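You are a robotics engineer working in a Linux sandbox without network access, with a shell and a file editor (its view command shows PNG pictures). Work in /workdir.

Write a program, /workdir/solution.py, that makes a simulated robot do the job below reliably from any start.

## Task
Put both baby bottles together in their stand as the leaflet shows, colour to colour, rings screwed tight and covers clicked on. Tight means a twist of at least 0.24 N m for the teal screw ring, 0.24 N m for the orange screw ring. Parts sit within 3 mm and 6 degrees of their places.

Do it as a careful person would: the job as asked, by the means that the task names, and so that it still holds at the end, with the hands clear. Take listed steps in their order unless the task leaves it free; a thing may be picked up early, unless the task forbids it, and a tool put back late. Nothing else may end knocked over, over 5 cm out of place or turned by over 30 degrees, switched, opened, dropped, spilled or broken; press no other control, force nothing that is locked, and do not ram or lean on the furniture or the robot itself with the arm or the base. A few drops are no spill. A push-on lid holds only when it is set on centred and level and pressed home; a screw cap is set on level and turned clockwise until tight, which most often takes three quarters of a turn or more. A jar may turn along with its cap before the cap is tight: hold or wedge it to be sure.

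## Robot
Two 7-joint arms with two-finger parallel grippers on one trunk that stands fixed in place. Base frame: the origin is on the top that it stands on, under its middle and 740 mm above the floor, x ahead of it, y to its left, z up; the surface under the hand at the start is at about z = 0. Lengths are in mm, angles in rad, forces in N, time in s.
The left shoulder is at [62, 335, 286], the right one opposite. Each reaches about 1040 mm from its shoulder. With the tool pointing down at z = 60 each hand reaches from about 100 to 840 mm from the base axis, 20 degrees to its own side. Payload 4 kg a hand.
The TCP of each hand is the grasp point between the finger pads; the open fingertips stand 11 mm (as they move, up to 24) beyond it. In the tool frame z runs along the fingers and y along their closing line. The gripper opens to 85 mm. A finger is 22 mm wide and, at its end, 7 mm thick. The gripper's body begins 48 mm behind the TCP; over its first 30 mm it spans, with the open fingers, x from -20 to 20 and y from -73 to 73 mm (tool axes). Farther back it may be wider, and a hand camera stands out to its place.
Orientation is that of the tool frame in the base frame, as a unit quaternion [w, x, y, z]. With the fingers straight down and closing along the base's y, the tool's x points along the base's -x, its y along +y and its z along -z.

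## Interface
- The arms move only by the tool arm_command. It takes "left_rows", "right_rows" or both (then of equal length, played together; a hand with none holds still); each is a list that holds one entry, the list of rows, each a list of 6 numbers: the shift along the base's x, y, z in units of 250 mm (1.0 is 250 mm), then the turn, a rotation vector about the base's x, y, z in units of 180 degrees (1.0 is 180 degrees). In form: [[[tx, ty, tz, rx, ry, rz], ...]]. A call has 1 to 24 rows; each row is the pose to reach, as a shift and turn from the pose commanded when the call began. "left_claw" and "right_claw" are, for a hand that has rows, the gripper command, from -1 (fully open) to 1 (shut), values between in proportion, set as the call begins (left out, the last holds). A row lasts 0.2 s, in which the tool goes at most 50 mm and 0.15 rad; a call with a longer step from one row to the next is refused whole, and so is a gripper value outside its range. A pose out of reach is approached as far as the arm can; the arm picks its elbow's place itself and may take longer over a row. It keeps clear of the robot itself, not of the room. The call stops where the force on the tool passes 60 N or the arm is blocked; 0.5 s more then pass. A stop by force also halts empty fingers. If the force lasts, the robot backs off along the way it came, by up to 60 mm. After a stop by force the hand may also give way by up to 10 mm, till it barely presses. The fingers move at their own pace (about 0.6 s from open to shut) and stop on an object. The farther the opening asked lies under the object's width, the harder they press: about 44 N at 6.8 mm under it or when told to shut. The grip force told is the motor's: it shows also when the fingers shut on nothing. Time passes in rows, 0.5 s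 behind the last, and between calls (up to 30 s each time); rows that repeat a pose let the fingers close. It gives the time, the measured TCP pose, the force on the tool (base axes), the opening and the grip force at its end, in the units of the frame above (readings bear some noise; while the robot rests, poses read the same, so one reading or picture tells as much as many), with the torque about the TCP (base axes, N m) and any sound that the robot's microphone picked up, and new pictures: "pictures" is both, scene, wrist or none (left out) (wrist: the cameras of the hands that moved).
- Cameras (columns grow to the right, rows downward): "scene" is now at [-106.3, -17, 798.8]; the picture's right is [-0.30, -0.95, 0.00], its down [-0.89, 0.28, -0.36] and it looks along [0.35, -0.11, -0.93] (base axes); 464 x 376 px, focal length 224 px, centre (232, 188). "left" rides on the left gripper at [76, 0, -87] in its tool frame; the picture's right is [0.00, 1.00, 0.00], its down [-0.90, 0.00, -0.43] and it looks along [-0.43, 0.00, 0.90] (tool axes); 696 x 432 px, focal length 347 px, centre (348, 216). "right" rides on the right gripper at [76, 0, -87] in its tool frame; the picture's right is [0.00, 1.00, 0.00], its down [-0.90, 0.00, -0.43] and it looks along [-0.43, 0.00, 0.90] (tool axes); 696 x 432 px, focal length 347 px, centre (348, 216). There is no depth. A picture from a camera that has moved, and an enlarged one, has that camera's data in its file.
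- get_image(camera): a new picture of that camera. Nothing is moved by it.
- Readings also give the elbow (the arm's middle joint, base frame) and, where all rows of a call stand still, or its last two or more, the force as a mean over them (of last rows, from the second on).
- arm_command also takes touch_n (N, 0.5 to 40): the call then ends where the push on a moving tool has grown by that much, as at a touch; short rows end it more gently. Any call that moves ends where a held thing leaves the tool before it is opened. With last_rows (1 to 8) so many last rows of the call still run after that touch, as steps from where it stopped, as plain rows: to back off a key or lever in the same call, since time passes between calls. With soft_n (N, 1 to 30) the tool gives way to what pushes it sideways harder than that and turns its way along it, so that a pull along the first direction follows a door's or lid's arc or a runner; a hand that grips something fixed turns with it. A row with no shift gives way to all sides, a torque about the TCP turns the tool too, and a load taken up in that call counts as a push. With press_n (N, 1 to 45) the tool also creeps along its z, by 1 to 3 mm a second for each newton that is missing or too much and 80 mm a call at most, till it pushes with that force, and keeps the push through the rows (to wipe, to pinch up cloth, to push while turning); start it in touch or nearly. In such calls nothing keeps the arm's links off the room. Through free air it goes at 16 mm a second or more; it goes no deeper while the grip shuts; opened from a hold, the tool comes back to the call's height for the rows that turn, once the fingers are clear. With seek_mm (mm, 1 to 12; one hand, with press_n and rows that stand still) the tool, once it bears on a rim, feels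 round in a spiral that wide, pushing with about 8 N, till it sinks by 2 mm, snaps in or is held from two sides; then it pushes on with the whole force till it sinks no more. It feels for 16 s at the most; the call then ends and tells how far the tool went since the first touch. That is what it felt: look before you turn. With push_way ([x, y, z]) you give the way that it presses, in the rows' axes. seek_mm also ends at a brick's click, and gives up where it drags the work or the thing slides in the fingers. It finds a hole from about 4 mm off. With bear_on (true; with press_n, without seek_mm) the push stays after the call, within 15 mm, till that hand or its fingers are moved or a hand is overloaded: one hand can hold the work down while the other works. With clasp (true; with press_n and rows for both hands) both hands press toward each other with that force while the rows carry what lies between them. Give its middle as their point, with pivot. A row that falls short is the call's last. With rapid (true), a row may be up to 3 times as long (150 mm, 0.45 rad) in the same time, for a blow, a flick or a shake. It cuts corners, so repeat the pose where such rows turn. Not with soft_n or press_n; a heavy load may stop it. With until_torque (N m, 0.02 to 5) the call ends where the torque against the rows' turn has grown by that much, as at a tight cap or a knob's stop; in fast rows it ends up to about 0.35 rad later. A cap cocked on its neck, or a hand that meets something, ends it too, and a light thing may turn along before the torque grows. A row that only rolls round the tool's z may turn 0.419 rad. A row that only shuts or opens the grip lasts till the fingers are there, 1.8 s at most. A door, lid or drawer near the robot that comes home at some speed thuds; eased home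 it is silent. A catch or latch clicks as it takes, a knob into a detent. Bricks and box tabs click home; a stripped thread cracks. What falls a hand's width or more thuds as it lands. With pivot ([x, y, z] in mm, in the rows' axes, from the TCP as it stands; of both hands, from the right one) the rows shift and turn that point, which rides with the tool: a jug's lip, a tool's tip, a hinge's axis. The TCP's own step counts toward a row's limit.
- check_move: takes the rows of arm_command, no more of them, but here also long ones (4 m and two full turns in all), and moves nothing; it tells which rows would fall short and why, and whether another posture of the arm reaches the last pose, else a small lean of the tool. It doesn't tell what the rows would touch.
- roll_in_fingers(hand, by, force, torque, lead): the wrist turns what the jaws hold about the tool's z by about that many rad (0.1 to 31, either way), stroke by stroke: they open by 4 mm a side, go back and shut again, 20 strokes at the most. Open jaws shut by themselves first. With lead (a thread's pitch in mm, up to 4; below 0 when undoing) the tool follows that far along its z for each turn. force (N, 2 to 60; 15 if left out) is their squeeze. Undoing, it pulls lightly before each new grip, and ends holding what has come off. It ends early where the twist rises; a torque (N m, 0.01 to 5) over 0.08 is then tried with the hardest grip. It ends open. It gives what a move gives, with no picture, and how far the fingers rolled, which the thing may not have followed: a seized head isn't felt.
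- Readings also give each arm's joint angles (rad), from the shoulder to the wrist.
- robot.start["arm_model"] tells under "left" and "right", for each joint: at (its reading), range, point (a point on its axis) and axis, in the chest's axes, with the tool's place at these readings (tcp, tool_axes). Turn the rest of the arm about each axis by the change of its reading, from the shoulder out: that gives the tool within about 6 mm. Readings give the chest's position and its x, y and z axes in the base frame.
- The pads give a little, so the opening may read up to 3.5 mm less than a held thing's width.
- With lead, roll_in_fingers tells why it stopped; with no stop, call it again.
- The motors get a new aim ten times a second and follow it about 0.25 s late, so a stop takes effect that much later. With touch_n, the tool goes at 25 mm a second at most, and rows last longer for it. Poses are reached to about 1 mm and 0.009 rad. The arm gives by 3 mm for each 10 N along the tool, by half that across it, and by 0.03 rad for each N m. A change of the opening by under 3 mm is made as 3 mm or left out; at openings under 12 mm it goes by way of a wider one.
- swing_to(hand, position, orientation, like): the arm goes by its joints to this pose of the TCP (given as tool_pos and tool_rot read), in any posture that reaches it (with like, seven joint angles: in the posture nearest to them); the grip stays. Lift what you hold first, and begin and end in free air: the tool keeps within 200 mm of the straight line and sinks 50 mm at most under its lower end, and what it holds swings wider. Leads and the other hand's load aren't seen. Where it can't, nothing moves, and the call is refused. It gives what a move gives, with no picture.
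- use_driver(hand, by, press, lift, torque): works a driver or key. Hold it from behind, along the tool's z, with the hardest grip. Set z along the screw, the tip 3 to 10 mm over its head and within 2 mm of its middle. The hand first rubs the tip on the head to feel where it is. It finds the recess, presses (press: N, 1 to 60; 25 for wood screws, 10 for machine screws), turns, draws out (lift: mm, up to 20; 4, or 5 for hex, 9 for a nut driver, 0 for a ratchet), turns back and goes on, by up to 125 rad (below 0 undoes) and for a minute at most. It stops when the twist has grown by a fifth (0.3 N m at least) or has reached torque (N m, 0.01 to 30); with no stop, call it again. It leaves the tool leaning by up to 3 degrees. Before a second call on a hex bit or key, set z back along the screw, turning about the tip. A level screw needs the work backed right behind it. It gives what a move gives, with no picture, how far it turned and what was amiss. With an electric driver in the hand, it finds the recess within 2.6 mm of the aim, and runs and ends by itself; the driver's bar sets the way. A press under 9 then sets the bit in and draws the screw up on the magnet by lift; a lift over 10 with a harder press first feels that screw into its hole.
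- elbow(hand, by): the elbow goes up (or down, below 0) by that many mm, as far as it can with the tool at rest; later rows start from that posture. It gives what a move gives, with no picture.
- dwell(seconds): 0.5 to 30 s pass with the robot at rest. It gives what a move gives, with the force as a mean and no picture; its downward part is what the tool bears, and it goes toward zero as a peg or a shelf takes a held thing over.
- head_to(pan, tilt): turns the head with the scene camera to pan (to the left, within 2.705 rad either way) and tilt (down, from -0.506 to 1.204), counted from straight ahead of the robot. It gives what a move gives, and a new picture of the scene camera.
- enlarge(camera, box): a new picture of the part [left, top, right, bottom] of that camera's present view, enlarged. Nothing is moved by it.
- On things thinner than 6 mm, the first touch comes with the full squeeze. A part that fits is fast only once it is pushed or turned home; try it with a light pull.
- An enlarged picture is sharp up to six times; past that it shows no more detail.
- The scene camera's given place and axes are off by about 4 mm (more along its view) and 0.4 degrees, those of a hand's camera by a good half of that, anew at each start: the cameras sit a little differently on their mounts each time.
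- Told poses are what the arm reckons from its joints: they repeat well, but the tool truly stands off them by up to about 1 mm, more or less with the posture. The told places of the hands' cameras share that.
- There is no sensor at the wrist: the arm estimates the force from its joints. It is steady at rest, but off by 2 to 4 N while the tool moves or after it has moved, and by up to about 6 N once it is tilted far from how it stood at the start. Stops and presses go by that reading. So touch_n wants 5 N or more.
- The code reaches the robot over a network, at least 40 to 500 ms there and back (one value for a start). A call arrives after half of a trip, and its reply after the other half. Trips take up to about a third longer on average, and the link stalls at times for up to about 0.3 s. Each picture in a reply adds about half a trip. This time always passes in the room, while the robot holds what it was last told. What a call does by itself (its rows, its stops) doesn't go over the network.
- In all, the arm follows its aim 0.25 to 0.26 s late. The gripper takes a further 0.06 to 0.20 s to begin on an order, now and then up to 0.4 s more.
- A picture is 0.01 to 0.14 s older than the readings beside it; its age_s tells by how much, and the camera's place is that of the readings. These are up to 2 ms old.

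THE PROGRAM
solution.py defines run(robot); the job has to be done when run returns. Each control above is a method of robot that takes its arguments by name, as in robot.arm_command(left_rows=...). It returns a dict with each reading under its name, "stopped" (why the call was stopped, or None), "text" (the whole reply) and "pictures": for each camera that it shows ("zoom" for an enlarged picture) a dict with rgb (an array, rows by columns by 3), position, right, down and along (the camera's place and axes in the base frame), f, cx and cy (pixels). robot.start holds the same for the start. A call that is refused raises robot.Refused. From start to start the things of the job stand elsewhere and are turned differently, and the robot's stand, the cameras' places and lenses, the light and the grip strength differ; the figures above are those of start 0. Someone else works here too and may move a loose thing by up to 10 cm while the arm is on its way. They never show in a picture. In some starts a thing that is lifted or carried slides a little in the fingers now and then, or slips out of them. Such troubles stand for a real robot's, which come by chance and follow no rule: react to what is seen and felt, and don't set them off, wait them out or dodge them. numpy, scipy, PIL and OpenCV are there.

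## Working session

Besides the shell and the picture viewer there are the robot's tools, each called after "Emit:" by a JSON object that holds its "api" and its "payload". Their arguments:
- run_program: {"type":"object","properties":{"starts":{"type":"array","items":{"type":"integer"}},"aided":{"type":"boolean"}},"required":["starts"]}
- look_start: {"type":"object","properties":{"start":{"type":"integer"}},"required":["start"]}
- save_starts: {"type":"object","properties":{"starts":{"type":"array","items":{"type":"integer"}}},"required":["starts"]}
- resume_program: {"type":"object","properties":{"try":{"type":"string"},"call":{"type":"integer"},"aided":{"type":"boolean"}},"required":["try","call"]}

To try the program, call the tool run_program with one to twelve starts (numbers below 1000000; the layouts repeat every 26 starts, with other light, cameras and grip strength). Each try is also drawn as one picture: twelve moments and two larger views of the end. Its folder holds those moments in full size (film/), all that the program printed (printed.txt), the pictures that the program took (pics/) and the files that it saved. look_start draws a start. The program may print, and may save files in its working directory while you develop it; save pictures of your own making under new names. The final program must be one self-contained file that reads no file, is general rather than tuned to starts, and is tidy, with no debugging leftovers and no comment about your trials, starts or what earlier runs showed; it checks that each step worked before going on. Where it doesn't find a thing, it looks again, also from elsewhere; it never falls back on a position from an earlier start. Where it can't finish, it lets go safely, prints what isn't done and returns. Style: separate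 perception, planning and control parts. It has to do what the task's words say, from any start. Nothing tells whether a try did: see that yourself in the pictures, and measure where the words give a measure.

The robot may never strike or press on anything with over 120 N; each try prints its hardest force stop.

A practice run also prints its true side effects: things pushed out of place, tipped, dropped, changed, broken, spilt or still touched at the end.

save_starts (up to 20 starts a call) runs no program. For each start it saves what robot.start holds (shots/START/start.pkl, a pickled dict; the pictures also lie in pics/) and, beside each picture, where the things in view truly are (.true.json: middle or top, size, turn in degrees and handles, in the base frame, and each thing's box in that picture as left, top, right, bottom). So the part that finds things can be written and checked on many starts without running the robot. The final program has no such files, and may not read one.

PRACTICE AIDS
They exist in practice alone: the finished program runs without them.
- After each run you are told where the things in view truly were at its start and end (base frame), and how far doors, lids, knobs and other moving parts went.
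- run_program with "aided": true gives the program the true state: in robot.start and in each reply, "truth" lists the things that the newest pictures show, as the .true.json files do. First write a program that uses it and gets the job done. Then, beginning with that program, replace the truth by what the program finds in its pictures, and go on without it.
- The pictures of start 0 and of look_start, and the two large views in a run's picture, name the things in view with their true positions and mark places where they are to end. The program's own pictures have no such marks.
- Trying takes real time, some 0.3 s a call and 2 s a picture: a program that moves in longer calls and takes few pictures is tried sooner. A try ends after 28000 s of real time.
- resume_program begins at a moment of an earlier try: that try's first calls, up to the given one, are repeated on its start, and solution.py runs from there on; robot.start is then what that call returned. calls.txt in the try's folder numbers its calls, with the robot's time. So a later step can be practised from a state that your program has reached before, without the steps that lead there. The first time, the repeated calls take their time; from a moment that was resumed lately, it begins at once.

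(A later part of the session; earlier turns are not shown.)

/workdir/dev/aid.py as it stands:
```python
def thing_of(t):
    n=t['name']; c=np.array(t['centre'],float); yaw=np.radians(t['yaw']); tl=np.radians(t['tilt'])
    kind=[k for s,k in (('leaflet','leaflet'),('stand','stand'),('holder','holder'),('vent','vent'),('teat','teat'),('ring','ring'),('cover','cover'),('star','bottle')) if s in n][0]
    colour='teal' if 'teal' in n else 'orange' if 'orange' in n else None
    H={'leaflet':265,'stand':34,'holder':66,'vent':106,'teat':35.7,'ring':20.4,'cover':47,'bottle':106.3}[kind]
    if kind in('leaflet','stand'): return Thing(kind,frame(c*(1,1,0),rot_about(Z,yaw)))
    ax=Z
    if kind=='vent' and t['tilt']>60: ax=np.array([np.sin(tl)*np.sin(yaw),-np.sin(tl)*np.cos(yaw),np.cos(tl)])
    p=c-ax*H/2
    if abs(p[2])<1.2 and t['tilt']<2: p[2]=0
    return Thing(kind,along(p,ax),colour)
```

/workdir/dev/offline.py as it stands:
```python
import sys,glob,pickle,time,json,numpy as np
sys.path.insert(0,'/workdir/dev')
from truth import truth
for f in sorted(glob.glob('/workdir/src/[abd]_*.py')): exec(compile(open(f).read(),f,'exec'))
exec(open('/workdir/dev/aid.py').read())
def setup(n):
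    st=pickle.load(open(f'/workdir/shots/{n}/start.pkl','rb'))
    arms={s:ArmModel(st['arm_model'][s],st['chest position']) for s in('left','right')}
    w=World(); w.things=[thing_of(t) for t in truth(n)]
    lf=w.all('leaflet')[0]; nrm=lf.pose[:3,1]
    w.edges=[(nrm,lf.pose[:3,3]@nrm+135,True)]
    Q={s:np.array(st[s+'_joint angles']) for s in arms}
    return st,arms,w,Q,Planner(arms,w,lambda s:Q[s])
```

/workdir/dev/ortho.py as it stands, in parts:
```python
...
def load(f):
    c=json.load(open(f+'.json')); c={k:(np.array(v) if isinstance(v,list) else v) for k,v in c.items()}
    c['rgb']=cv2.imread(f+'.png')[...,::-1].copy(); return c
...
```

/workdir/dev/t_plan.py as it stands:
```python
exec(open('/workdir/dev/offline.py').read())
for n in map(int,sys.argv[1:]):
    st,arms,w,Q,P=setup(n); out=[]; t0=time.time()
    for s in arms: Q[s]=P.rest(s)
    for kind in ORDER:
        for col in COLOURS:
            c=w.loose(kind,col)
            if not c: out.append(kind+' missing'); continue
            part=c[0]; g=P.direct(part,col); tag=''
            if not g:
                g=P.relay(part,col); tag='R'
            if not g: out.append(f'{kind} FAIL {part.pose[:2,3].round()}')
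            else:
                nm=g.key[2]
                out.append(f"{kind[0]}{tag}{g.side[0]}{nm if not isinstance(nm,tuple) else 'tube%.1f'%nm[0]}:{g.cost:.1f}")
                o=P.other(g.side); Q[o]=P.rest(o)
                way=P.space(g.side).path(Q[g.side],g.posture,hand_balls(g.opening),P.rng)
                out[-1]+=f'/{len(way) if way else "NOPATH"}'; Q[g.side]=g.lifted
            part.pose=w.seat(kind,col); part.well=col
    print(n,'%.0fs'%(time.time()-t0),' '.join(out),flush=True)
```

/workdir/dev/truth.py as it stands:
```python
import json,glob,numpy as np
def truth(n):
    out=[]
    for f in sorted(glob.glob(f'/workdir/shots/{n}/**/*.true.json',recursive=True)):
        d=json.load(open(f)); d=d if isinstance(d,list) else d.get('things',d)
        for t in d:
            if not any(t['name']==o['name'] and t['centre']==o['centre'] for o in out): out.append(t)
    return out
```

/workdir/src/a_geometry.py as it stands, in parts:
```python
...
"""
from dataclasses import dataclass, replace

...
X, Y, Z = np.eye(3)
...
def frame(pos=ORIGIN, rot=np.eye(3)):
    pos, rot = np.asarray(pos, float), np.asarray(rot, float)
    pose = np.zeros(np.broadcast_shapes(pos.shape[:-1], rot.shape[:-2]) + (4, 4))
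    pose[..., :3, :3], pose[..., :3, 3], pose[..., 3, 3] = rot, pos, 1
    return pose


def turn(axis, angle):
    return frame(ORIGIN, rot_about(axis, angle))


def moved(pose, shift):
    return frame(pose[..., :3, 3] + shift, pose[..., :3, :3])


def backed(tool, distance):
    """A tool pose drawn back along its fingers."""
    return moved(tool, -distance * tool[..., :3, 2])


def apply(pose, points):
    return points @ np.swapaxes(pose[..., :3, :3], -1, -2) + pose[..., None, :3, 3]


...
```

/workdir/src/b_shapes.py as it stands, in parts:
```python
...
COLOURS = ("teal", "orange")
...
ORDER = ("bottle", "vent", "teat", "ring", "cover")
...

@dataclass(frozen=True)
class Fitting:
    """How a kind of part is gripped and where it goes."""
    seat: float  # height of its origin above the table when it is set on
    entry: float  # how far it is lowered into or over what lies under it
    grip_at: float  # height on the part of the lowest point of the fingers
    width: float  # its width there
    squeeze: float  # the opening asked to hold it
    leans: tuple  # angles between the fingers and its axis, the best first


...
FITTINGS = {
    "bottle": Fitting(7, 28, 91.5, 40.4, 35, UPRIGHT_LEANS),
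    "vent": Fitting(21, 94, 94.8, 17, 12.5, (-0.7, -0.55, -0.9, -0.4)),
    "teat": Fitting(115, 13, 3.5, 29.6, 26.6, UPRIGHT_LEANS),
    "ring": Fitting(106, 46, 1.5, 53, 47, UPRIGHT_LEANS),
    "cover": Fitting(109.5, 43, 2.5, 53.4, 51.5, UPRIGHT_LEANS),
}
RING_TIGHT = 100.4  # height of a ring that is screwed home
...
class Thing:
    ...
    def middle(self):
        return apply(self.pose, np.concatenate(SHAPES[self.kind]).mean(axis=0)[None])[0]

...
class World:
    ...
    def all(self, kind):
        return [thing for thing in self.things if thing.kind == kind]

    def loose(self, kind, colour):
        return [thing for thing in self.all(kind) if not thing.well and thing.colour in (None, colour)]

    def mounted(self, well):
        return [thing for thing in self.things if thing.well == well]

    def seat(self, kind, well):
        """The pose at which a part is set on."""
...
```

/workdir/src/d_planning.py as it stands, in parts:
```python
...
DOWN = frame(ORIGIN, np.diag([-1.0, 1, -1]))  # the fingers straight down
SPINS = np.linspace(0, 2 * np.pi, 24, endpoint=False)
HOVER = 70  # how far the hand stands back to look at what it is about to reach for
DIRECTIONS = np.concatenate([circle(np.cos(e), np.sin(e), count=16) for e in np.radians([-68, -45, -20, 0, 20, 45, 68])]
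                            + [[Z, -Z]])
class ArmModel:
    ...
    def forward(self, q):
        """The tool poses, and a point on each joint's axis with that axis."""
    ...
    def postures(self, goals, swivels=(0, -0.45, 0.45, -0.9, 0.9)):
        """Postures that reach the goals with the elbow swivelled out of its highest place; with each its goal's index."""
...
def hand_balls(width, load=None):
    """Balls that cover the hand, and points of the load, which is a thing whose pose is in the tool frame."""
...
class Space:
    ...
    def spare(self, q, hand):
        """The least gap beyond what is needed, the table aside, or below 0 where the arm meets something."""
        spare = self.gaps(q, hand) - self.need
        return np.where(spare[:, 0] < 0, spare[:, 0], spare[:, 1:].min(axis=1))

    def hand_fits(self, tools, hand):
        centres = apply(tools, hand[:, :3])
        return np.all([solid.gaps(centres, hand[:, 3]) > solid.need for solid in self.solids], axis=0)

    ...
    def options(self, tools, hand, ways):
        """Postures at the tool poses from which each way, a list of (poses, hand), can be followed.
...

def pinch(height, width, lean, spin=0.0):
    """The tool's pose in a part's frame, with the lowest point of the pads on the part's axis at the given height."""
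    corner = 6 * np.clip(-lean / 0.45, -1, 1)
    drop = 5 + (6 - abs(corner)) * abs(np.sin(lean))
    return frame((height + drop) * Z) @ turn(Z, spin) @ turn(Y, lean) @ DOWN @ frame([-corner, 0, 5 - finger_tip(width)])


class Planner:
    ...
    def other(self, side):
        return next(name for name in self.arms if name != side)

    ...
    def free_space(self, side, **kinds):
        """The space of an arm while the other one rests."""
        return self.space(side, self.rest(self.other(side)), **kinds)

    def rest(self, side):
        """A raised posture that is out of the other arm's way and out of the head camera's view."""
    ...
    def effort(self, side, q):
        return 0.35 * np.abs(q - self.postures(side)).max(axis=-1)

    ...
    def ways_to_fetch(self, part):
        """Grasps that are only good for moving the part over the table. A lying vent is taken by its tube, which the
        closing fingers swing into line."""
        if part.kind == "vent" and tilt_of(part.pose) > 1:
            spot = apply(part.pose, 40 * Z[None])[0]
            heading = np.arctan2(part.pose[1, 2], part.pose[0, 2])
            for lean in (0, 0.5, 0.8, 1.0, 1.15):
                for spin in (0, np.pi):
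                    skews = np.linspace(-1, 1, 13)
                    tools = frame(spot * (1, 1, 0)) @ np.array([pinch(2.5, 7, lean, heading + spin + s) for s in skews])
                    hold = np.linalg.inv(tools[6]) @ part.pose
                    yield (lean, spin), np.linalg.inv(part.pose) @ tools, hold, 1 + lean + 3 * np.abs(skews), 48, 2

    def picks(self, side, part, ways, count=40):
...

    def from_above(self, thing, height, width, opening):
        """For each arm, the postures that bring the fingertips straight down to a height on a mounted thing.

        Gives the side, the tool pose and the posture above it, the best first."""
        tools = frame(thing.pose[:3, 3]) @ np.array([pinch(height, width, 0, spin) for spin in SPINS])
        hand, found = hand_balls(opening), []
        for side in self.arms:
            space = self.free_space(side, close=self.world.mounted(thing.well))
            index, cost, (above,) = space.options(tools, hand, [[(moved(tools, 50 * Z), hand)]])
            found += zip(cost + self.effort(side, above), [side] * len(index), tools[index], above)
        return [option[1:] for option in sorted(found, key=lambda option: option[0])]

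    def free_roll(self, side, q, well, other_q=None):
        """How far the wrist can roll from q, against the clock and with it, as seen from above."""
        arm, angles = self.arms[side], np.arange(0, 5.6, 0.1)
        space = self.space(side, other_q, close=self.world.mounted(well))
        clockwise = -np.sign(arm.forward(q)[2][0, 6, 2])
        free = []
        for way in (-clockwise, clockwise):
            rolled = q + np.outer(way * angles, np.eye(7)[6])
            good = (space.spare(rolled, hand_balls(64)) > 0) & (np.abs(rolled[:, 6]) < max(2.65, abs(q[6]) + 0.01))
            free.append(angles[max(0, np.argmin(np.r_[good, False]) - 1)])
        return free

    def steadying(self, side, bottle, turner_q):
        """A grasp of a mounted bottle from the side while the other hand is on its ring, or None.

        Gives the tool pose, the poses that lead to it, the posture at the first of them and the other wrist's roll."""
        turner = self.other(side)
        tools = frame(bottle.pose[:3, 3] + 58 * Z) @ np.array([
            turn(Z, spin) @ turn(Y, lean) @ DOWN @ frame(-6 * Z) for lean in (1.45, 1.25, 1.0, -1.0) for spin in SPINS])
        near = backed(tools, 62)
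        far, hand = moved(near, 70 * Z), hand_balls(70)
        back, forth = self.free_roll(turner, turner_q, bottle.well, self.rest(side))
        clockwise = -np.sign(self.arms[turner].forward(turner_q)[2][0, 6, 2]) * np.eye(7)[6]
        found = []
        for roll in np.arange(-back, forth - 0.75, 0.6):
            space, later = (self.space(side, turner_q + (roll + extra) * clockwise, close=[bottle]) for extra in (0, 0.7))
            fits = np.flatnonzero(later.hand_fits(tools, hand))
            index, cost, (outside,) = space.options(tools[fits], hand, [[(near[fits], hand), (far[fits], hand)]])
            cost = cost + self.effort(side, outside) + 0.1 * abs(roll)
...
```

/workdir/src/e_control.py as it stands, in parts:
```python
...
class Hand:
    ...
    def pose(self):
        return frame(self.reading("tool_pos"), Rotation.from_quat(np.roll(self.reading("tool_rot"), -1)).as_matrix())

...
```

```bash
cd /workdir; awk '$2>158 && $2<262' runs/020_start10/calls.txt | tr '\n' ';'; python3 - <<'EOF'
import pickle,glob,numpy as np
for f in sorted(glob.glob('/workdir/runs/020_start10/view*.pkl')):
    d=pickle.load(open(f,'rb'))
    if 160<d['clock']<345:
        print(f[-7:-4],d['clock'],d['where'],d.get('line'),d.get('side'),d.get('width'),d.get('load'),d['tool'][:3,3].round(1),d['tool'][:3,2].round(2),[(t['centre'],t['tilt']) for t in d['truth'] if 'teat' in t['name']])
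EOF
```

```text
122 158.7 s arm_command;123 158.8 s get_image;124 160.5 s arm_command;125 165.5 s arm_command;126 166.7 s arm_command;127 170.1 s swing_to;128 170.2 s get_image;129 171.5 s arm_command;130 171.6 s get_image;131 174.1 s arm_command;132 175.1 s arm_command;133 176.1 s arm_command;134 177.8 s arm_command;135 179.2 s arm_command;136 181.0 s arm_command;137 185.4 s arm_command;138 186.6 s arm_command;139 188.2 s swing_to;140 188.3 s get_image;141 189.6 s arm_command;142 189.7 s get_image;143 192.0 s arm_command;144 193.0 s arm_command;145 194.0 s arm_command;146 195.7 s arm_command;147 197.1 s arm_command;148 198.3 s arm_command;149 200.1 s arm_command;150 204.8 s arm_command;151 206.1 s arm_command;152 207.6 s swing_to;153 207.7 s get_image;154 209.0 s arm_command;155 209.1 s get_image;156 211.4 s arm_command;157 212.5 s arm_command;158 213.5 s arm_command;159 214.9 s arm_command;160 217.3 s arm_command;161 217.3 s get_image;162 219.4 s swing_to;163 219.5 s get_image;164 221.4 s arm_command;165 221.5 s get_image;166 222.6 s arm_command;167 222.6 s get_image;168 223.7 s arm_command;169 225.7 s arm_command;170 227.3 s arm_command;171 228.7 s arm_command;172 228.8 s get_image;173 230.1 s arm_command;174 233.8 s arm_command;175 235.4 s swing_to;176 236.7 s swing_to;177 236.9 s get_image;178 238.2 s arm_command;179 238.3 s get_image;180 240.6 s arm_command;181 241.6 s arm_command;182 242.6 s arm_command;183 244.0 s arm_command;184 245.2 s arm_command;185 247.6 s arm_command;186 247.7 s get_image;187 249.9 s swing_to;188 252.3 s swing_to;189 252.4 s get_image;190 254.3 s arm_command;191 254.4 s get_image;192 255.5 s arm_command;193 255.6 s get_image;194 257.1 s arm_command;195 258.9 s arm_command;196 259.0 s get_image;197 261.6 s swing_to;041 170.1 take 1057 right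 50.2 None [ 695.5 -200.2   96.8] [-0. -0. -1.] [([696.0, -200.0, 18.0], 0), ([493.0, -132.0, 18.0], 0)]
042 171.5 take 1057 right 50.2 None [ 696.  -199.7   62.2] [ 0.  0. -1.] [([696.0, -200.0, 18.0], 0), ([493.0, -132.0, 18.0], 0)]
043 188.2 take 1057 right 50.2 None [ 696.3 -199.9   97.1] [ 0.  0. -1.] [([696.0, -200.0, 18.0], 0), ([493.0, -132.0, 18.0], 0)]
044 189.6 take 1057 right 50.2 None [ 695.4 -199.7   61.7] [-0.   -0.01 -1.  ] [([696.0, -200.0, 18.0], 0), ([493.0, -132.0, 18.0], 0)]
045 207.6 take 1057 right 50.5 None [ 695.8 -200.6   97. ] [ 0.  0. -1.] [([696.0, -200.0, 18.0], 0), ([493.0, -132.0, 18.0], 0)]
046 209.0 take 1057 right 50.5 None [ 695.9 -199.4   61.7] [ 0.  0. -1.] [([696.0, -200.0, 18.0], 0), ([493.0, -132.0, 18.0], 0)]
047 217.3 take 1075 right 26.7 ('teat', None) [ 696.8 -200.3  137.5] [-0.  0. -1.] [([696.0, -201.0, 129.0], 0), ([493.0, -132.0, 18.0], 0)]
048 219.4 mount 1088 right 26.7 ('teat', None) [586.3 -62.1 237. ] [ 0.  0. -1.] [([586.0, -62.0, 228.0], 0), ([493.0, -132.0, 18.0], 0)]
049 221.4 mount 1100 right 26.7 ('teat', None) [586.7 -63.6 166. ] [-0.  0. -1.] [([586.0, -63.0, 158.0], 0), ([493.0, -132.0, 18.0], 0)]
050 222.6 mount 1100 right 26.7 ('teat', None) [586.8 -63.3 157. ] [-0.  0. -1.] [([586.0, -64.0, 149.0], 0), ([493.0, -132.0, 18.0], 0)]
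051 228.7 mount 1107 right 43.6 None [586.9 -62.2 175.2] [ 0.01 -0.   -1.  ] [([587.0, -63.0, 134.0], 0), ([493.0, -132.0, 18.0], 0)]
052 236.7 take 1057 right 49.5 None [ 508.4 -148.1   94.9] [-0.21  0.21 -0.96] [([587.0, -63.0, 134.0], 0), ([493.0, -132.0, 18.0], 0)]
053 238.2 take 1057 right 49.5 None [ 501.7 -139.9   61.5] [-0.21  0.21 -0.96] [([587.0, -63.0, 134.0], 0), ([493.0, -132.0, 18.0], 0)]
054 247.6 take 1075 right 25.1 ('teat', None) [ 494.  -134.   138.2] [-0.21  0.21 -0.96] [([587.0, -63.0, 134.0], 0), ([492.0, -133.0, 127.0], 0)]
055 252.3 mount 1088 right 25.1 ('teat', None) [682.8 -78.3 235.5] [ 0.    0.3  -0.96] [([587.0, -63.0, 134.0], 0), ([683.0, -77.0, 225.0], 0)]
056 254.3 mount 1100 right 25.1 ('teat', None) [681.5 -57.7 168.6] [-0.    0.29 -0.96] [([587.0, -63.0, 134.0], 0), ([682.0, -56.0, 158.0], 0)]
057 255.5 mount 1100 right 25.1 ('teat', None) [681.8 -57.8 159.5] [ 0.    0.3  -0.96] [([587.0, -63.0, 134.0], 0), ([682.0, -56.0, 149.0], 0)]
058 258.9 attempt 921 right 28.1 ('teat', None) [681.3 -57.7 216. ] [-0.    0.3  -0.96] [([587.0, -63.0, 134.0], 0), ([681.0, -56.0, 206.0], 2)]
059 263.8 put_down 1123 right 28.1 ('teat', None) [409.3  19.6 136.7] [-0.26  0.15 -0.95] [([587.0, -63.0, 134.0], 0), ([408.0, 20.0, 126.0], 2)]
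060 272.4 put_down 1133 right 43.6 None [409.1  19.9 137.9] [-0.26  0.14 -0.96] [([587.0, -63.0, 134.0], 0), ([389.0, 30.0, 18.0], 0)]
061 283.1 take 1057 right 49.5 None [408.   19.1  94.6] [-0.26  0.14 -0.96] [([587.0, -63.0, 134.0], 0), ([389.0, 30.0, 18.0], 0)]
062 284.5 take 1057 right 50.2 None [399.8  24.3  61.8] [-0.26  0.15 -0.95] [([587.0, -63.0, 134.0], 0), ([389.0, 30.0, 18.0], 0)]
063 300.8 take 1057 right 50.2 None [405.2  14.5  94.7] [-0.21  0.21 -0.95] [([587.0, -63.0, 134.0], 0), ([389.0, 29.0, 18.0], 0)]
064 302.2 take 1057 right 50.2 None [396.5  20.5  61.9] [-0.21  0.2  -0.96] [([587.0, -63.0, 134.0], 0), ([389.0, 29.0, 18.0], 0)]
065 318.5 take 1057 right 49.2 None [400.5   9.1  95. ] [-0.15  0.25 -0.96] [([587.0, -63.0, 134.0], 0), ([389.0, 29.0, 18.0], 0)]
066 320.0 take 1057 right 49.2 None [394.6  19.   61.7] [-0.15  0.26 -0.95] [([587.0, -63.0, 134.0], 0), ([389.0, 29.0, 18.0], 0)]
067 326.6 take 1075 right 26.7 ('teat', None) [389.9  27.8 137.6] [-0.15  0.26 -0.95] [([587.0, -63.0, 134.0], 0), ([389.0, 30.0, 128.0], 0)]
068 330.8 mount 1088 right 26.7 ('teat', None) [675.6 -78.9 233.5] [ 0.08  0.29 -0.95] [([587.0, -63.0, 134.0], 0), ([677.0, -77.0, 224.0], 0)]
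069 332.9 mount 1100 right 26.7 ('teat', None) [679.9 -57.4 168.3] [ 0.07  0.29 -0.96] [([587.0, -63.0, 134.0], 0), ([680.0, -56.0, 158.0], 0)]
070 335.1 mount 1100 right 26.7 ('teat', None) [680.8 -57.  159.6] [ 0.08  0.29 -0.95] [([587.0, -63.0, 134.0], 0), ([682.0, -55.0, 150.0], 0)]
071 341.3 mount 1107 right 43.6 None [680.2 -57.9 176.3] [ 0.08  0.29 -0.95] [([587.0, -63.0, 134.0], 0), ([681.0, -56.0, 134.0], 0)]
```

```bash
cd /workdir; cat > solution.py <<'EOF'
import numpy as np
def run(robot):
    def rep(tag,r):
        print(tag,r['clock'],r['right_tool_pos'],'w',r['right_width'],'g',r['right_grip_force'],'F',r['right_ft_force'],(r['stopped'] or '')[:150],[(t['centre'],t['tilt'],t['size']) for t in r.get('truth',[]) if 'teat' in t['name']][:1])
    rep('start',robot.start)
    z=[[0]*6]*3
    def grip(w,pic='wrist'): rep('grip %.1f'%w,robot.arm_command(right_rows=[z],right_claw=1-w/42.5,pictures=pic))
    def mv(dz): rep('mv',robot.arm_command(right_rows=[[[0,0,dz/250*min(k,3)/3,0,0,0] for k in range(1,5)]],pictures='wrist'))
    for w in (26.6,26.6,26.6,50,24,24,50,22,22,50,18,18):
        grip(w)
    mv(30); mv(-30)
    grip(50); grip(10); grip(10); mv(30); mv(-30); grip(50)
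EOF
```

```text
(no output)
```

Emit:
{"api": "resume_program", "payload": {"try": "020_start10", "call": 133, "aided": true}}

```text
start 10: the program ran to its end; ended at 206 s after 20 calls; force stops 0; side effects: none; picture: runs/022_start10/film.png
truly, at the start (base frame, mm): bottle stand middle [633.0, -60.0, 17.0], turned 3.0 degrees; teal star bottle middle [339.0, -102.0, 53.0], turned 89.0 degrees; vent tube middle [433.0, 38.0, 12.0], turned 42.0 degrees; bottle teat middle [696.0, -200.0, 18.0], turned 73.0 degrees; orange star bottle middle [579.0, 115.0, 53.0], turned -22.0 degrees; vent tube middle [834.0, -63.0, 12.0], turned -17.0 degrees; bottle teat middle [493.0, -132.0, 18.0], turned 29.0 degrees; teal screw ring middle [606.0, -221.0, 10.0], turned -96.0 degrees; teal bottle cover middle [196.0, -163.0, 24.0], turned -51.0 degrees; orange screw ring middle [779.0, -207.0, 10.0], turned 11.0 degrees; orange bottle cover middle [750.0, 40.0, 24.0], turned 55.0 degrees; bottle leaflet middle [484.0, 292.0, 133.0], turned 2.0 degrees; tube holder middle [240.0, -25.0, 33.0], turned -90.0 degrees
truly, at the end (base frame, mm): bottle stand middle [633.0, -60.0, 17.0], turned 3.0 degrees; teal star bottle middle [586.0, -63.0, 61.0], turned 104.0 degrees; vent tube middle [682.0, -56.0, 75.0], turned 38.0 degrees; bottle teat middle [695.0, -200.0, 18.0], turned 71.0 degrees; orange star bottle middle [681.0, -56.0, 61.0], turned -51.0 degrees; vent tube middle [586.0, -63.0, 75.0], turned 27.0 degrees; bottle teat middle [493.0, -132.0, 18.0], turned 29.0 degrees; teal screw ring middle [606.0, -221.0, 10.0], turned -96.0 degrees; teal bottle cover middle [196.0, -163.0, 24.0], turned -51.0 degrees; orange screw ring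 middle [779.0, -207.0, 10.0], turned 11.0 degrees; orange bottle cover middle [750.0, 40.0, 24.0], turned 55.0 degrees; tube holder middle [960.0, -25.0, 33.0], turned -90.0 degrees
, 38.0, 36.0])]
grip 26.6 177.8 [696.0, -200.9, 27.7] w 26.7 g 1.6 F [-0.4, 1.6, 0.5] stopped in row 3 (right hand): the held thing left the tool; the commanded pose is now the measured one [([696.0, -200.0, 18.0], 0, [38.0, 38.0, 36.0])]
grip 26.6 179.1 [696.1, -200.9, 27.7] w 26.7 g 1.6 F [-0.5, 1.7, 0.4]  [([696.0, -200.0, 18.0], 0, [38.0, 38.0, 36.0])]
grip 26.6 180.4 [696.1, -200.9, 27.7] w 26.7 g 1.7 F [-0.4, 1.7, 0.4]  [([696.0, -200.0, 18.0], 0, [38.0, 38.0, 36.0])]
grip 50.0 182.1 [696.1, -200.9, 27.7] w 50.2 g 0.0 F [-0.4, 1.7, 0.4]  [([696.0, -200.0, 18.0], 0, [38.0, 38.0, 36.0])]
grip 24.0 183.7 [696.2, -200.8, 28.1] w 25.1 g 3.6 F [-0.2, 1.7, 1.2]  [([696.0, -200.0, 18.0], 0, [38.0, 38.0, 36.0])]
grip 24.0 185.0 [696.2, -200.8, 28.1] w 25.1 g 4.1 F [0.0, 1.7, 1.3]  [([696.0, -200.0, 18.0], 0, [38.0, 38.0, 36.0])]
grip 50.0 186.5 [695.8, -200.9, 27.7] w 50.2 g 0.0 F [-0.1, 1.3, 0.5]  [([696.0, -200.0, 18.0], 0, [38.0, 38.0, 36.0])]
grip 22.0 188.1 [695.9, -200.9, 27.8] w 24.1 g 5.8 F [-0.3, 1.4, 0.2]  [([695.0, -200.0, 18.0], 1, [38.0, 38.0, 36.0])]
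grip 22.0 189.4 [695.9, -200.9, 27.8] w 24.1 g 5.6 F [-0.3, 1.3, 0.2]  [([695.0, -200.0, 18.0], 1, [38.0, 38.0, 36.0])]
grip 50.0 191.1 [695.9, -200.9, 27.8] w 49.5 g 0.0 F [-0.2, 1.4, 0.2]  [([695.0, -200.0, 18.0], 0, [38.0, 38.0, 36.0])]
grip 18.0 193.2 [695.9, -200.9, 27.7] w 22.1 g 12.6 F [-0.3, 1.3, 0.2]  [([696.0, -200.0, 19.0], 2, [38.0, 38.0, 36.0])]
grip 18.0 194.5 [695.9, -200.9, 27.8] w 22.1 g 12.6 F [-0.3, 1.4, 0.2]  [([696.0, -200.0, 19.0], 2, [38.0, 38.0, 36.0])]
mv 195.9 [696.1, -200.9, 58.0] w 22.1 g 12.2 F [-0.3, 1.5, -1.5]  [([696.0, -200.0, 49.0], 2, [38.0, 38.0, 36.0])]
mv 197.4 [696.1, -200.8, 27.5] w 22.1 g 13.0 F [0.0, 0.2, 2.5]  [([696.0, -200.0, 19.0], 2, [38.0, 38.0, 36.0])]
grip 50.0 199.0 [695.9, -200.8, 27.5] w 50.5 g 0.0 F [-0.3, 0.3, 2.3]  [([696.0, -200.0, 18.0], 0, [38.0, 38.0, 36.0])]
grip 10.0 200.5 [696.0, -200.7, 27.5] w 19.5 g 29.8 F [-0.1, 0.4, 2.4]  [([695.0, -200.0, 18.0], 0, [38.0, 38.0, 36.0])]
grip 10.0 201.8 [695.9, -200.7, 27.5] w 19.5 g 29.7 F [-0.2, 0.3, 2.4]  [([695.0, -200.0, 18.0], 0, [38.0, 38.0, 36.0])]
mv 203.2 [695.9, -200.8, 57.3] w 19.5 g 29.8 F [-0.6, -0.8, -1.2]  [([695.0, -200.0, 48.0], 0, [38.0, 38.0, 36.0])]
mv 204.7 [696.0, -200.9, 27.8] w 19.5 g 29.4 F [-1.2, 0.3, 1.9]  [([695.0, -200.0, 18.0], 0, [38.0, 38.0, 36.0])]
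grip 50.0 206.1 [695.9, -200.8, 27.8] w 49.5 g 0.1 F [-1.2, 0.3, 2.0]  [([695.0, -200.0, 18.0], 0, [38.0, 38.0, 36.0])]
```

```bash
cd /workdir
python3 - <<'EOF'
import re
p='/workdir/src/d_planning.py'; s=open(p).read()
i=s.index('    def from_above(self')
s=s[:i]+'''    def from_above(self, thing, height, width, opening, sides=None, other_q=None, rise=50):
        """Postures that bring the fingertips straight down to a height on a mounted thing.

        Gives the side, the tool pose, the posture there and the posture above it, the best first."""
        tools = frame(thing.pose[:3, 3]) @ np.array([pinch(height, width, 0, spin) for spin in SPINS])
        hand, found = hand_balls(opening), []
        for side in sides or self.arms:
            space = self.space(side, self.rest(self.other(side)) if other_q is None else other_q,
                               close=self.world.mounted(thing.well))
            index, cost, (there, above) = space.options(tools, hand, [[], [(moved(tools, rise * Z), hand)]])
            found += zip(cost + self.effort(side, above), [side] * len(index), tools[index], there, above)
        return [option[1:] for option in sorted(found, key=lambda option: option[0])]

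    def free_roll(self, side, q, well, other_q=None):
        """How far the wrist can roll from q, against the clock and with it, as seen from above."""
        arm, angles = self.arms[side], np.arange(0, 5.6, 0.1)
        space = self.space(side, other_q, close=self.world.mounted(well))
        clockwise = -np.sign(arm.forward(q)[2][0, 6, 2])
        free = []
        for way in (-clockwise, clockwise):
            rolled = q + np.outer(way * angles, np.eye(7)[6])
            good = (space.spare(rolled, hand_balls(64)) > 0) & (np.abs(rolled[:, 6]) < max(2.65, abs(q[6]) + 0.01))
            free.append(angles[max(0, np.argmin(np.r_[good, False]) - 1)])
        return free

    def steadying(self, bottle, ring):
        """Ways for one hand to hold a mounted bottle from the side while the other twists its ring, the best first.

        Gives the holder's side, its poses on the way in, its posture at the first of them, and the twisting hand's pose
        with the posture above it."""
        leans = np.repeat((1.5, 1.3, 1.1, 0.9, -1.1, -0.9), len(SPINS))
        tools = frame(bottle.pose[:3, 3] + 56 * Z) @ turn(Z, np.resize(SPINS, len(leans))) @ turn(Y, leans) @ DOWN @ frame(-6 * Z)
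        near = backed(tools, 62)
        far, hand, holds = moved(near, 70 * Z), hand_balls(70), []
        for side in self.arms:
            index, cost, (there, outside) = self.free_space(side, close=[bottle]).options(
                tools, hand, [[], [(near, hand), (far, hand)]])
            cost = cost + self.effort(side, outside) + 2 * (1.5 - np.abs(leans[index]))
            holds += zip(cost, [side] * len(index), index, there, outside)
        tried = set()
        for _, side, i, there, outside in sorted(holds, key=lambda hold: hold[0]):
            if (side, i) not in tried and (ring, side, i) not in self.failed:
                tried.add((side, i))
                for turner, tool, q, above in self.from_above(ring, RING_LEDGE, 48.4, 64, [self.other(side)], there, 110)[:8]:
                    if sum(self.free_roll(turner, q, ring.well, there)) > 1:
                        self.failed.add((ring, side, i))
                        yield side, [far[i], near[i], tools[i]], outside, tool, above
                        break
'''
open(p,'w').write(s)
EOF
cat > dev/t_steady.py <<'EOF'
exec(open('/workdir/dev/offline.py').read())
for n in map(int,sys.argv[1:]):
    st,arms,w,Q,P=setup(n); out=[]
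    for s in arms: Q[s]=P.rest(s)
    for kind in ORDER[:4]:
        for col in COLOURS:
            c=w.loose(kind,col)
            part=c[0] if c else Thing(kind,np.eye(4))
            if not c: w.things.append(part)
            part.pose=w.seat(kind,col); part.well=col
            if kind=='ring':
                part.pose[2,3]=RING_TIGHT; t0=time.time()
                g=P.steadying(w.mounted(col)[0],part); r=next(g,None); dt=time.time()-t0
                if r:
                    k=1+sum(1 for _,_ in zip(range(5),g))
                    out.append('%s %s lean %.1f n%d %.1fs'%(col,r[0],np.arccos(-r[1][2][2,2]),k,dt))
                else: out.append(col+' FAIL %.1fs'%dt)
    print(n,w.all('stand')[0].pose[:2,3],out,flush=True)
EOF
export OMP_NUM_THREADS=1; python3 dev/t_steady.py $(seq 0 12) > /tmp/a.txt & python3 dev/t_steady.py $(seq 13 25) > /tmp/b.txt; wait; cat /tmp/a.txt /tmp/b.txt
```

```text
0 [ 215. -200.] ['teal left lean 1.5 n6 0.8s', 'orange right lean 1.5 n6 0.4s']
1 [537.  -3.] ['teal right lean 1.5 n6 0.9s', 'orange right lean 1.1 n1 0.4s']
2 [521. -63.] ['teal right lean 1.5 n6 0.5s', 'orange left lean 1.5 n6 0.5s']
3 [610. -57.] ['teal FAIL 0.8s', 'orange right lean 1.5 n6 0.7s']
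4 [ 637. -194.] ['teal FAIL 0.6s', 'orange left lean 1.5 n6 0.8s']
5 [ 478. -176.] ['teal left lean 1.5 n6 0.6s', 'orange left lean 1.1 n4 2.7s']
6 [508. 135.] ['teal left lean 1.5 n6 0.7s', 'orange left lean 1.5 n6 0.5s']
7 [439. -32.] ['teal left lean 1.5 n6 0.5s', 'orange left lean 1.5 n6 0.5s']
8 [537. 125.] ['teal left lean 1.5 n6 1.0s', 'orange right lean 0.9 n3 1.5s']
9 [651. -25.] ['teal FAIL 0.7s', 'orange left lean 1.5 n6 0.9s']
10 [633. -60.] ['teal right lean 1.5 n6 1.1s', 'orange FAIL 0.9s']
11 [607.   7.] ['teal right lean 1.5 n6 0.6s', 'orange right lean 1.5 n6 0.9s']
12 [ 515. -186.] ['teal left lean 1.1 n3 1.3s', 'orange left lean 1.5 n6 0.8s']
13 [689. 188.] ['teal FAIL 0.7s', 'orange right lean 1.5 n6 1.0s']
14 [ 591. -121.] ['teal right lean 1.5 n6 0.6s', 'orange left lean 1.3 n6 0.7s']
15 [196. 142.] ['teal right lean 1.5 n6 0.6s', 'orange left lean 1.3 n6 0.5s']
16 [ 589. -136.] ['teal left lean 1.3 n6 1.1s', 'orange left lean 1.5 n6 0.8s']
17 [ 579. -212.] ['teal left lean 1.5 n6 0.7s', 'orange left lean 1.5 n6 0.5s']
18 [ 523. -114.] ['teal right lean 1.5 n6 0.4s', 'orange left lean 1.5 n6 0.8s']
19 [545. 148.] ['teal right lean 1.5 n6 0.6s', 'orange right lean 1.5 n6 0.6s']
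20 [412. 206.] ['teal right lean 1.3 n6 0.8s', 'orange left lean 1.5 n6 0.7s']
21 [335. 138.] ['teal left lean 1.5 n6 0.5s', 'orange left lean 1.5 n6 0.6s']
22 [567.  38.] ['teal left lean 1.5 n6 0.9s', 'orange right lean 0.9 n2 0.2s']
23 [ 269. -101.] ['teal left lean 1.5 n6 0.6s', 'orange right lean 1.3 n6 0.6s']
24 [481. 165.] ['teal left lean 1.5 n6 0.7s', 'orange left lean 1.5 n6 0.9s']
25 [243. -33.] ['teal right lean 1.5 n6 0.5s', 'orange left lean 1.3 n6 0.7s']
```

```bash
cd /workdir; cat > dev/t.py <<'EOF'
exec(open('/workdir/dev/offline.py').read())
for n,cc in ((3,'teal'),(4,'teal'),(9,'teal'),(10,'orange'),(13,'teal')):
    st,arms,w,Q,P=setup(n)
    for s in arms: Q[s]=P.rest(s)
    for kind in ORDER[:4]:
        for col in COLOURS:
            part=w.loose(kind,col)[0]
            part.pose=w.seat(kind,col); part.well=col
            if kind=='ring' and col==cc:
                part.pose[2,3]=RING_TIGHT; bottle=w.mounted(col)[0]
                print(n,bottle.pose[:2,3].round(),'other',w.mounted([c for c in COLOURS if c!=col][0])[0].pose[:2,3].round(),[(t.kind,t.pose[:2,3].round().tolist()) for t in w.things if not t.well])
                leans = np.repeat((1.5, 1.3, 1.1, 0.9, -1.1, -0.9), len(SPINS))
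                tools = frame(bottle.pose[:3, 3] + 56 * Z) @ turn(Z, np.resize(SPINS, len(leans))) @ turn(Y, leans) @ DOWN @ frame(-6 * Z)
                near = backed(tools, 62); far=moved(near,70*Z); hand=hand_balls(70)
                for side in arms:
                    sp=P.free_space(side,close=[bottle])
                    fits=sp.hand_fits(tools,hand)
                    i0,_,_=sp.options(tools,hand,[[]])
                    i1,c,(there,out)=sp.options(tools,hand,[[],[(near,hand),(far,hand)]])
                    print(' ',side,'fits',fits.reshape(6,-1).sum(1),'ik',np.bincount(np.unique(i0)//24,minlength=6),'way',np.bincount(np.unique(i1)//24,minlength=6), 'turner alone',len(P.from_above(part,RING_LEDGE,48.4,64,[P.other(side)],None,110)),len(P.from_above(part,RING_LEDGE,48.4,64,[P.other(side)],None,50)))
EOF
OMP_NUM_THREADS=1 python3 dev/t.py
```

```text
3 [658. -60.] other [562. -54.] [('stand', [610.0, -57.0]), ('cover', [444.0, 32.0]), ('ring', [1001.0, -168.0]), ('cover', [599.0, 51.0]), ('leaflet', [721.0, 231.0]), ('holder', [240.0, -25.0])]
  left fits [10 10 11 13 11 13] ik [0 0 0 0 0 0] way [0 0 0 0 0 0] turner alone 203 207
  right fits [10 10 11 13 11 13] ik [3 2 2 3 2 3] way [3 2 2 2 2 2] turner alone 0 0
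4 [ 658. -237.] other [ 616. -151.] [('stand', [637.0, -194.0]), ('cover', [335.0, -274.0]), ('ring', [817.0, 132.0]), ('cover', [616.0, 44.0]), ('leaflet', [678.0, 289.0]), ('holder', [240.0, -25.0])]
  left fits [14 13 13 13 13 13] ik [0 0 0 0 0 0] way [0 0 0 0 0 0] turner alone 200 200
  right fits [14 13 13 13 13 13] ik [5 6 6 6 6 6] way [5 5 6 6 6 6] turner alone 0 0
9 [699. -31.] other [603. -19.] [('stand', [651.0, -25.0]), ('cover', [786.0, 150.0]), ('ring', [338.0, 18.0]), ('cover', [486.0, 114.0]), ('leaflet', [704.0, -252.0]), ('holder', [240.0, 25.0])]
  left fits [6 8 8 8 8 8] ik [1 1 2 1 2 1] way [1 1 2 1 2 1] turner alone 0 132
  right fits [6 8 8 8 8 8] ik [0 0 0 0 0 0] way [0 0 0 0 0 0] turner alone 0 0
10 [681. -57.] other [585. -63.] [('stand', [633.0, -60.0]), ('cover', [196.0, -163.0]), ('cover', [750.0, 40.0]), ('leaflet', [484.0, 292.0]), ('holder', [240.0, -25.0])]
  left fits [ 8 10 13 13 10 11] ik [0 0 0 2 0 2] way [0 0 0 2 0 2] turner alone 202 202
  right fits [ 8 10 13 13 10 11] ik [2 2 2 2 2 2] way [1 2 2 2 2 2] turner alone 0 0
13 [737. 181.] other [641. 195.] [('stand', [689.0, 188.0]), ('cover', [622.0, -53.0]), ('ring', [370.0, 239.0]), ('cover', [124.0, 103.0]), ('leaflet', [584.0, -290.0]), ('holder', [240.0, 25.0])]
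  left fits [13 14 14 12 14 12] ik [1 1 1 0 1 0] way [0 1 1 0 1 0] turner alone 0 0
  right fits [13 14 14 12 14 12] ik [0 2 2 1 2 1] way [0 1 2 1 2 1] turner alone 0 203
```

```bash
cd /workdir; python3 - <<'EOF'
p='/workdir/src/d_planning.py'; s=open(p).read()
i=s.index('    def from_above(self')
s=s[:i]+'''    def from_above(self, thing, height, width, opening):
        """For each arm, the postures that bring the fingertips straight down to a height on a mounted thing.

        Gives the side, the tool pose and the posture above it, the best first."""
        tools = frame(thing.pose[:3, 3]) @ np.array([pinch(height, width, 0, spin) for spin in SPINS])
        hand, found = hand_balls(opening), []
        for side in self.arms:
            space = self.free_space(side, close=self.world.mounted(thing.well))
            index, cost, (above,) = space.options(tools, hand, [[(moved(tools, 50 * Z), hand)]])
            found += zip(cost + self.effort(side, above), [side] * len(index), tools[index], above)
        return [option[1:] for option in sorted(found, key=lambda option: option[0])]

    def free_roll(self, side, q, well):
        """How far the wrist can roll from q, against the clock and with it, as seen from above."""
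        arm, angles = self.arms[side], np.arange(0, 5.6, 0.1)
        space = self.free_space(side, close=self.world.mounted(well))
        clockwise = -np.sign(arm.forward(q)[2][0, 6, 2])
        free = []
        for way in (-clockwise, clockwise):
            rolled = q + np.outer(way * angles, np.eye(7)[6])
            good = (space.spare(rolled, hand_balls(64)) > 0) & (np.abs(rolled[:, 6]) < max(2.65, abs(q[6]) + 0.01))
            free.append(angles[max(0, np.argmin(np.r_[good, False]) - 1)])
        return free

    def reaches(self, side, space, thing, leans, tools, sweep):
        """Ways in to grasps of a mounted thing, from which the hand can also turn it clockwise by the sweep."""
        centre, hand = frame(thing.pose[:3, 3]), hand_balls(70)
        tools = centre @ (turn(Z, SPINS) @ tools[:, None]).reshape(-1, 4, 4)
        near = backed(tools, 62)
        far, swept = moved(near, 50 * Z), centre @ turn(Z, -sweep) @ np.linalg.inv(centre) @ tools
        index, cost, (there, _, outside) = space.options(tools, hand, [[], [(swept, hand)], [(near, hand), (far, hand)]])
        cost = cost + self.effort(side, outside) + 1.5 * np.abs(np.repeat(leans, len(SPINS)) - leans[0])[index]
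        return [Reach(side, [far[i], near[i], tools[i]], *rest) for i, *rest in zip(index, outside, there, cost)]

    def twisting(self, bottle, ring):
        """Ways for one hand to hold a mounted bottle from the side, and for the other to twist its ring; or None."""
        fit, stack = FITTINGS["ring"], self.world.mounted(ring.well)
        flat, steep = (1.5, 1.3, 1.1, 0.9, -1.1, -0.9), (0, 0.4, -0.4, 0.8, 1.2)
        on_bottle = frame(56 * Z) @ turn(Y, flat) @ DOWN @ frame(-6 * Z)
        on_ring = np.array([pinch(fit.grip_at, fit.width, lean) for lean in steep])
        holds = [hold for side in self.arms
                 for hold in self.reaches(side, self.free_space(side, close=[bottle]), bottle, flat, on_bottle, 0)]
        pairs, tried = [], []
        for hold in sorted(holds, key=lambda hold: hold.cost + self.rng.random()):
            if not any(hold.side == other.side and np.allclose(hold.poses[0], other.poses[0]) for other in tried):
                tried.append(hold)
                side = self.other(hold.side)
                twists = self.reaches(side, self.space(side, hold.there, close=stack), ring, steep, on_ring, SWEEP)
                pairs += [(hold, twist) for twist in twists]
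            if pairs and len(tried) >= 4:
                break
        return min(pairs, key=lambda pair: pair[0].cost + pair[1].cost, default=None)
'''
s=s.replace('''def pinch(height''','''@dataclass
class Reach:
    side: str
    poses: list  # of the tool, from outside to the grasp
    outside: np.ndarray  # the posture at the first pose
    there: np.ndarray  # and at the last
    cost: float


def pinch(height''')
s=s.replace('''DIRECTIONS = np.conc''','''SWEEP = 0.24  # how far a ring is turned in one stroke while the other hand holds the bottle
DIRECTIONS = np.conc''')
s=s.replace('''            spot = apply(part.pose, 40 * Z[None])[0]
            heading = np.arctan2(part.pose[1, 2], part.pose[0, 2])
            for lean in (0, 0.5, 0.8, 1.0, 1.15):
                for spin in (0, np.pi):
                    skews = np.linspace(-1, 1, 13)
                    tools = frame(spot * (1, 1, 0)) @ np.array([pinch(2.5, 7, lean, heading + spin + s) for s in skews])
                    hold = np.linalg.inv(tools[6]) @ part.pose
                    yield (lean, spin), np.linalg.inv(part.pose) @ tools, hold, 1 + lean + 3 * np.abs(skews), 48, 2
''','''            heading, skews = np.arctan2(part.pose[1, 2], part.pose[0, 2]), np.linspace(-1.1, 1.1, 23)
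            for name in itertools.product((40, 22), (0, 0.5, 0.8, 1.0, 1.12), (0, np.pi)):
                height, lean, spin = name
                spot = apply(part.pose, height * Z[None])[0] * (1, 1, 0)
                tools = frame(spot) @ np.array([pinch(2, 7, lean, heading + spin + skew) for skew in skews])
                hold = np.linalg.inv(tools[len(skews) // 2]) @ part.pose
                yield name, np.linalg.inv(part.pose) @ tools, hold, 3 - height / 20 + lean + 3 * np.abs(skews), 48, 2
''')
open(p,'w').write(s)
p='/workdir/src/a_geometry.py'; s=open(p).read()
s=s.replace('from dataclasses import','import itertools\nfrom dataclasses import'); open(p,'w').write(s)
p='/workdir/src/b_shapes.py'; s=open(p).read()
s=s.replace('29.6, 26.6,','29.6, 21,').replace('53.4, 51.5,','53.4, 48.5,'); open(p,'w').write(s)
EOF
cat > dev/t_steady.py <<'EOF'
exec(open('/workdir/dev/offline.py').read())
for n in map(int,sys.argv[1:]):
    st,arms,w,Q,P=setup(n); out=[]
    for s in arms: Q[s]=P.rest(s)
    for kind in ORDER[:4]:
        for col in COLOURS:
            c=w.loose(kind,col)
            part=c[0] if c else Thing(kind,np.eye(4))
            if not c: w.things.append(part)
            part.pose=w.seat(kind,col); part.well=col
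            if kind=='ring':
                part.pose[2,3]=RING_TIGHT; t0=time.time()
                r=P.twisting(w.mounted(col)[0],part); dt=time.time()-t0
                if r:
                    out.append('%s %s lean %.1f/%.1f c%.1f/%.1f %.1fs'%(col,r[0].side,np.arccos(-r[0].poses[2][2,2]),np.arccos(-r[1].poses[2][2,2]),r[0].cost,r[1].cost,dt))
                else: out.append(col+' FAIL %.1fs'%dt)
    print(n,w.all('stand')[0].pose[:2,3],out,flush=True)
EOF
export OMP_NUM_THREADS=1; python3 dev/t_steady.py $(seq 0 12) > /tmp/a.txt & python3 dev/t_steady.py $(seq 13 25) > /tmp/b.txt; wait; cat /tmp/a.txt /tmp/b.txt; python3 dev/t_plan.py 8
```

```text
0 [ 215. -200.] ['teal left lean 1.5/0.4 c1.3/2.8 2.0s', 'orange right lean 1.5/0.4 c1.5/1.6 3.2s']
1 [537.  -3.] ['teal right lean 1.5/0.0 c1.5/0.8 3.6s', 'orange right lean 1.1/0.4 c3.3/3.3 0.5s']
2 [521. -63.] ['teal left lean 1.5/0.0 c1.5/0.9 1.8s', 'orange left lean 1.5/0.0 c1.5/1.0 1.4s']
3 [610. -57.] ['teal right lean 1.5/0.4 c1.2/1.9 1.0s', 'orange left lean 1.5/0.0 c1.4/0.8 2.8s']
4 [ 637. -194.] ['teal right lean 1.5/0.8 c1.4/2.6 0.8s', 'orange left lean 1.5/0.0 c1.4/0.9 3.0s']
5 [ 478. -176.] ['teal left lean 1.5/0.0 c1.6/0.7 1.9s', 'orange right lean 1.5/0.4 c1.4/1.5 2.7s']
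6 [508. 135.] ['teal left lean 1.5/0.0 c1.4/0.9 3.2s', 'orange left lean 1.1/0.4 c1.8/1.8 1.2s']
7 [439. -32.] ['teal left lean 1.5/0.0 c1.3/1.0 2.5s', 'orange right lean 1.3/0.0 c1.8/0.9 1.6s']
8 [537. 125.] ['teal left lean 1.5/0.0 c1.5/0.9 2.6s', 'orange left lean 1.5/0.4 c1.5/1.6 2.2s']
9 [651. -25.] ['teal left lean 1.5/0.4 c1.8/1.6 1.1s', 'orange left lean 1.5/0.0 c1.4/0.9 2.9s']
10 [633. -60.] ['teal right lean 1.5/0.0 c1.5/0.9 2.8s', 'orange right lean 1.5/0.4 c1.2/1.7 0.9s']
11 [607.   7.] ['teal right lean 1.5/0.4 c1.5/1.6 1.4s', 'orange left lean 1.5/0.0 c1.4/0.9 2.4s']
12 [ 515. -186.] ['teal right lean 1.5/0.4 c1.5/1.7 1.1s', 'orange left lean 1.5/0.0 c1.3/1.1 2.0s']
13 [689. 188.] ['teal right lean 1.3/0.4 c2.4/1.6 1.1s', 'orange right lean 1.5/0.0 c1.4/0.8 2.6s']
14 [ 591. -121.] ['teal left lean 1.3/0.0 c1.8/1.0 1.6s', 'orange left lean 1.3/0.0 c1.7/1.0 1.9s']
15 [196. 142.] ['teal right lean 1.5/0.4 c1.5/2.3 1.9s', 'orange left lean 1.3/0.0 c1.9/0.9 1.8s']
16 [ 589. -136.] ['teal left lean 1.3/0.0 c2.0/1.0 1.1s', 'orange left lean 1.5/0.0 c1.3/0.8 2.5s']
17 [ 579. -212.] ['teal left lean 1.5/0.0 c1.5/0.8 2.4s', 'orange left lean 1.5/0.0 c1.3/0.8 2.0s']
18 [ 523. -114.] ['teal right lean 1.5/0.4 c1.3/1.6 2.5s', 'orange left lean 1.5/0.0 c1.4/0.7 2.8s']
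19 [545. 148.] ['teal right lean 1.5/0.0 c1.6/0.8 2.0s', 'orange right lean 1.5/0.0 c1.3/0.7 2.5s']
20 [412. 206.] ['teal right lean 1.3/0.0 c1.4/1.2 2.1s', 'orange right lean 1.3/0.0 c1.7/1.2 3.1s']
21 [335. 138.] ['teal left lean 1.5/0.0 c1.9/0.8 1.9s', 'orange left lean 1.5/0.0 c1.5/0.8 2.4s']
22 [567.  38.] ['teal right lean 1.5/0.0 c1.5/0.8 3.1s', 'orange right lean 1.1/0.4 c3.6/1.7 1.1s']
23 [ 269. -101.] ['teal left lean 1.5/0.0 c1.3/1.4 2.4s', 'orange right lean 1.3/0.0 c1.8/1.0 1.3s']
24 [481. 165.] ['teal left lean 1.3/0.0 c1.9/1.2 1.1s', 'orange right lean 1.5/0.0 c1.6/1.0 2.8s']
25 [243. -33.] ['teal right lean 1.5/0.0 c1.4/0.9 2.1s', 'orange left lean 1.3/0.0 c1.9/0.9 1.3s']
8 12s br0.3:2.3/1 br0.3:1.2/1 vent FAIL [996. -25.] vl-0.7:4.2/2 tr0.3:3.4/1 tl0:2.4/2 rl0:0.5/1 rl0:0.7/1 cl0:1.4/2 cl0:2.1/2
```

```bash
cd /workdir; cat > dev/t.py <<'EOF'
exec(open('/workdir/dev/offline.py').read())
st,arms,w,Q,P=setup(8)
for s in arms: Q[s]=P.rest(s)
for t in w.things: print(t,t.middle().round())
for col in COLOURS:
    b=w.loose('bottle',col)[0]; b.pose=w.seat('bottle',col); b.well=col
part=w.all('vent')[0]; print(part.pose.round(2), w.edges)
for side in arms:
    sp=P.free_space(side,close=[part]); A=arms[side]
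    for name,tools,hold,costs,op,sq in P.ways_to_fetch(part):
        T=part.pose@tools; hand=hand_balls(op)
        d=np.linalg.norm(T[:,:3,3]-A.hand*T[:,:3,2]-A.shoulder,axis=1)
        if d.min()<760:
            i=d.argmin()
            print(side,name,'wristdist',d.min().round(),i,'fits',sp.hand_fits(T,hand).sum(),sp.hand_fits(T,hand)[i],'ik',len(A.postures(T)[0]),len(sp.options(T,hand,[[]])[0]),len(sp.options(T,hand,[[(backed(T,70),hand)]])[0]),len(sp.options(T,hand,[[(moved(T,60*Z),hand)]])[0]),A.upper+A.fore)
EOF
OMP_NUM_THREADS=1 python3 dev/t.py
```

```text
stand [531. 123.   9.]
teal bottle [695.   9.  65.]
vent [974.  52.  17.]
teat [ 820. -127.   17.]
orange bottle [387. 175.  65.]
vent [274. 190.  17.]
teat [378. -36.  17.]
teal ring [484. -65.  11.]
teal cover [692. 127.  29.]
orange ring [273. -38.  11.]
orange cover [288.  49.  29.]
leaflet [ 492. -283.   88.]
holder [140.  25.  19.]
[[-5.0000e-02 -9.6000e-01 -2.7000e-01  9.9639e+02]
 [ 1.7000e-01 -2.8000e-01  9.5000e-01 -2.5170e+01]
 [-9.8000e-01 -0.0000e+00  1.7000e-01  2.8000e+00]
 [ 0.0000e+00  0.0000e+00  0.0000e+00  1.0000e+00]] [(array([ 0.15643447, -0.98768834,  0.        ]), np.float64(491.4815571882176), True)]
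left (40, 0.8, 0) wristdist 748.0 21 fits 11 False ik 0 0 0 0 735.1766938246514
left (40, 1.0, 0) wristdist 712.0 21 fits 5 False ik 47 0 0 0 735.1766938246514
left (40, 1.12, 0) wristdist 698.0 21 fits 5 False ik 59 0 0 0 735.1766938246514
left (22, 0.8, 0) wristdist 759.0 20 fits 19 False ik 0 0 0 0 735.1766938246514
left (22, 1.0, 0) wristdist 722.0 20 fits 11 False ik 37 0 0 0 735.1766938246514
left (22, 1.12, 0) wristdist 708.0 20 fits 1 False ik 59 0 0 0 735.1766938246514
right (40, 1.0, 3.141592653589793) wristdist 748.0 0 fits 23 True ik 0 0 0 0 735.0735475033392
right (40, 1.12, 3.141592653589793) wristdist 737.0 0 fits 23 True ik 0 0 0 0 735.0735475033392
right (22, 1.0, 3.141592653589793) wristdist 750.0 0 fits 23 True ik 0 0 0 0 735.0735475033392
right (22, 1.12, 0) wristdist 759.0 22 fits 1 False ik 0 0 0 0 735.0735475033392
right (22, 1.12, 3.141592653589793) wristdist 738.0 0 fits 23 True ik 0 0 0 0 735.0735475033392
```

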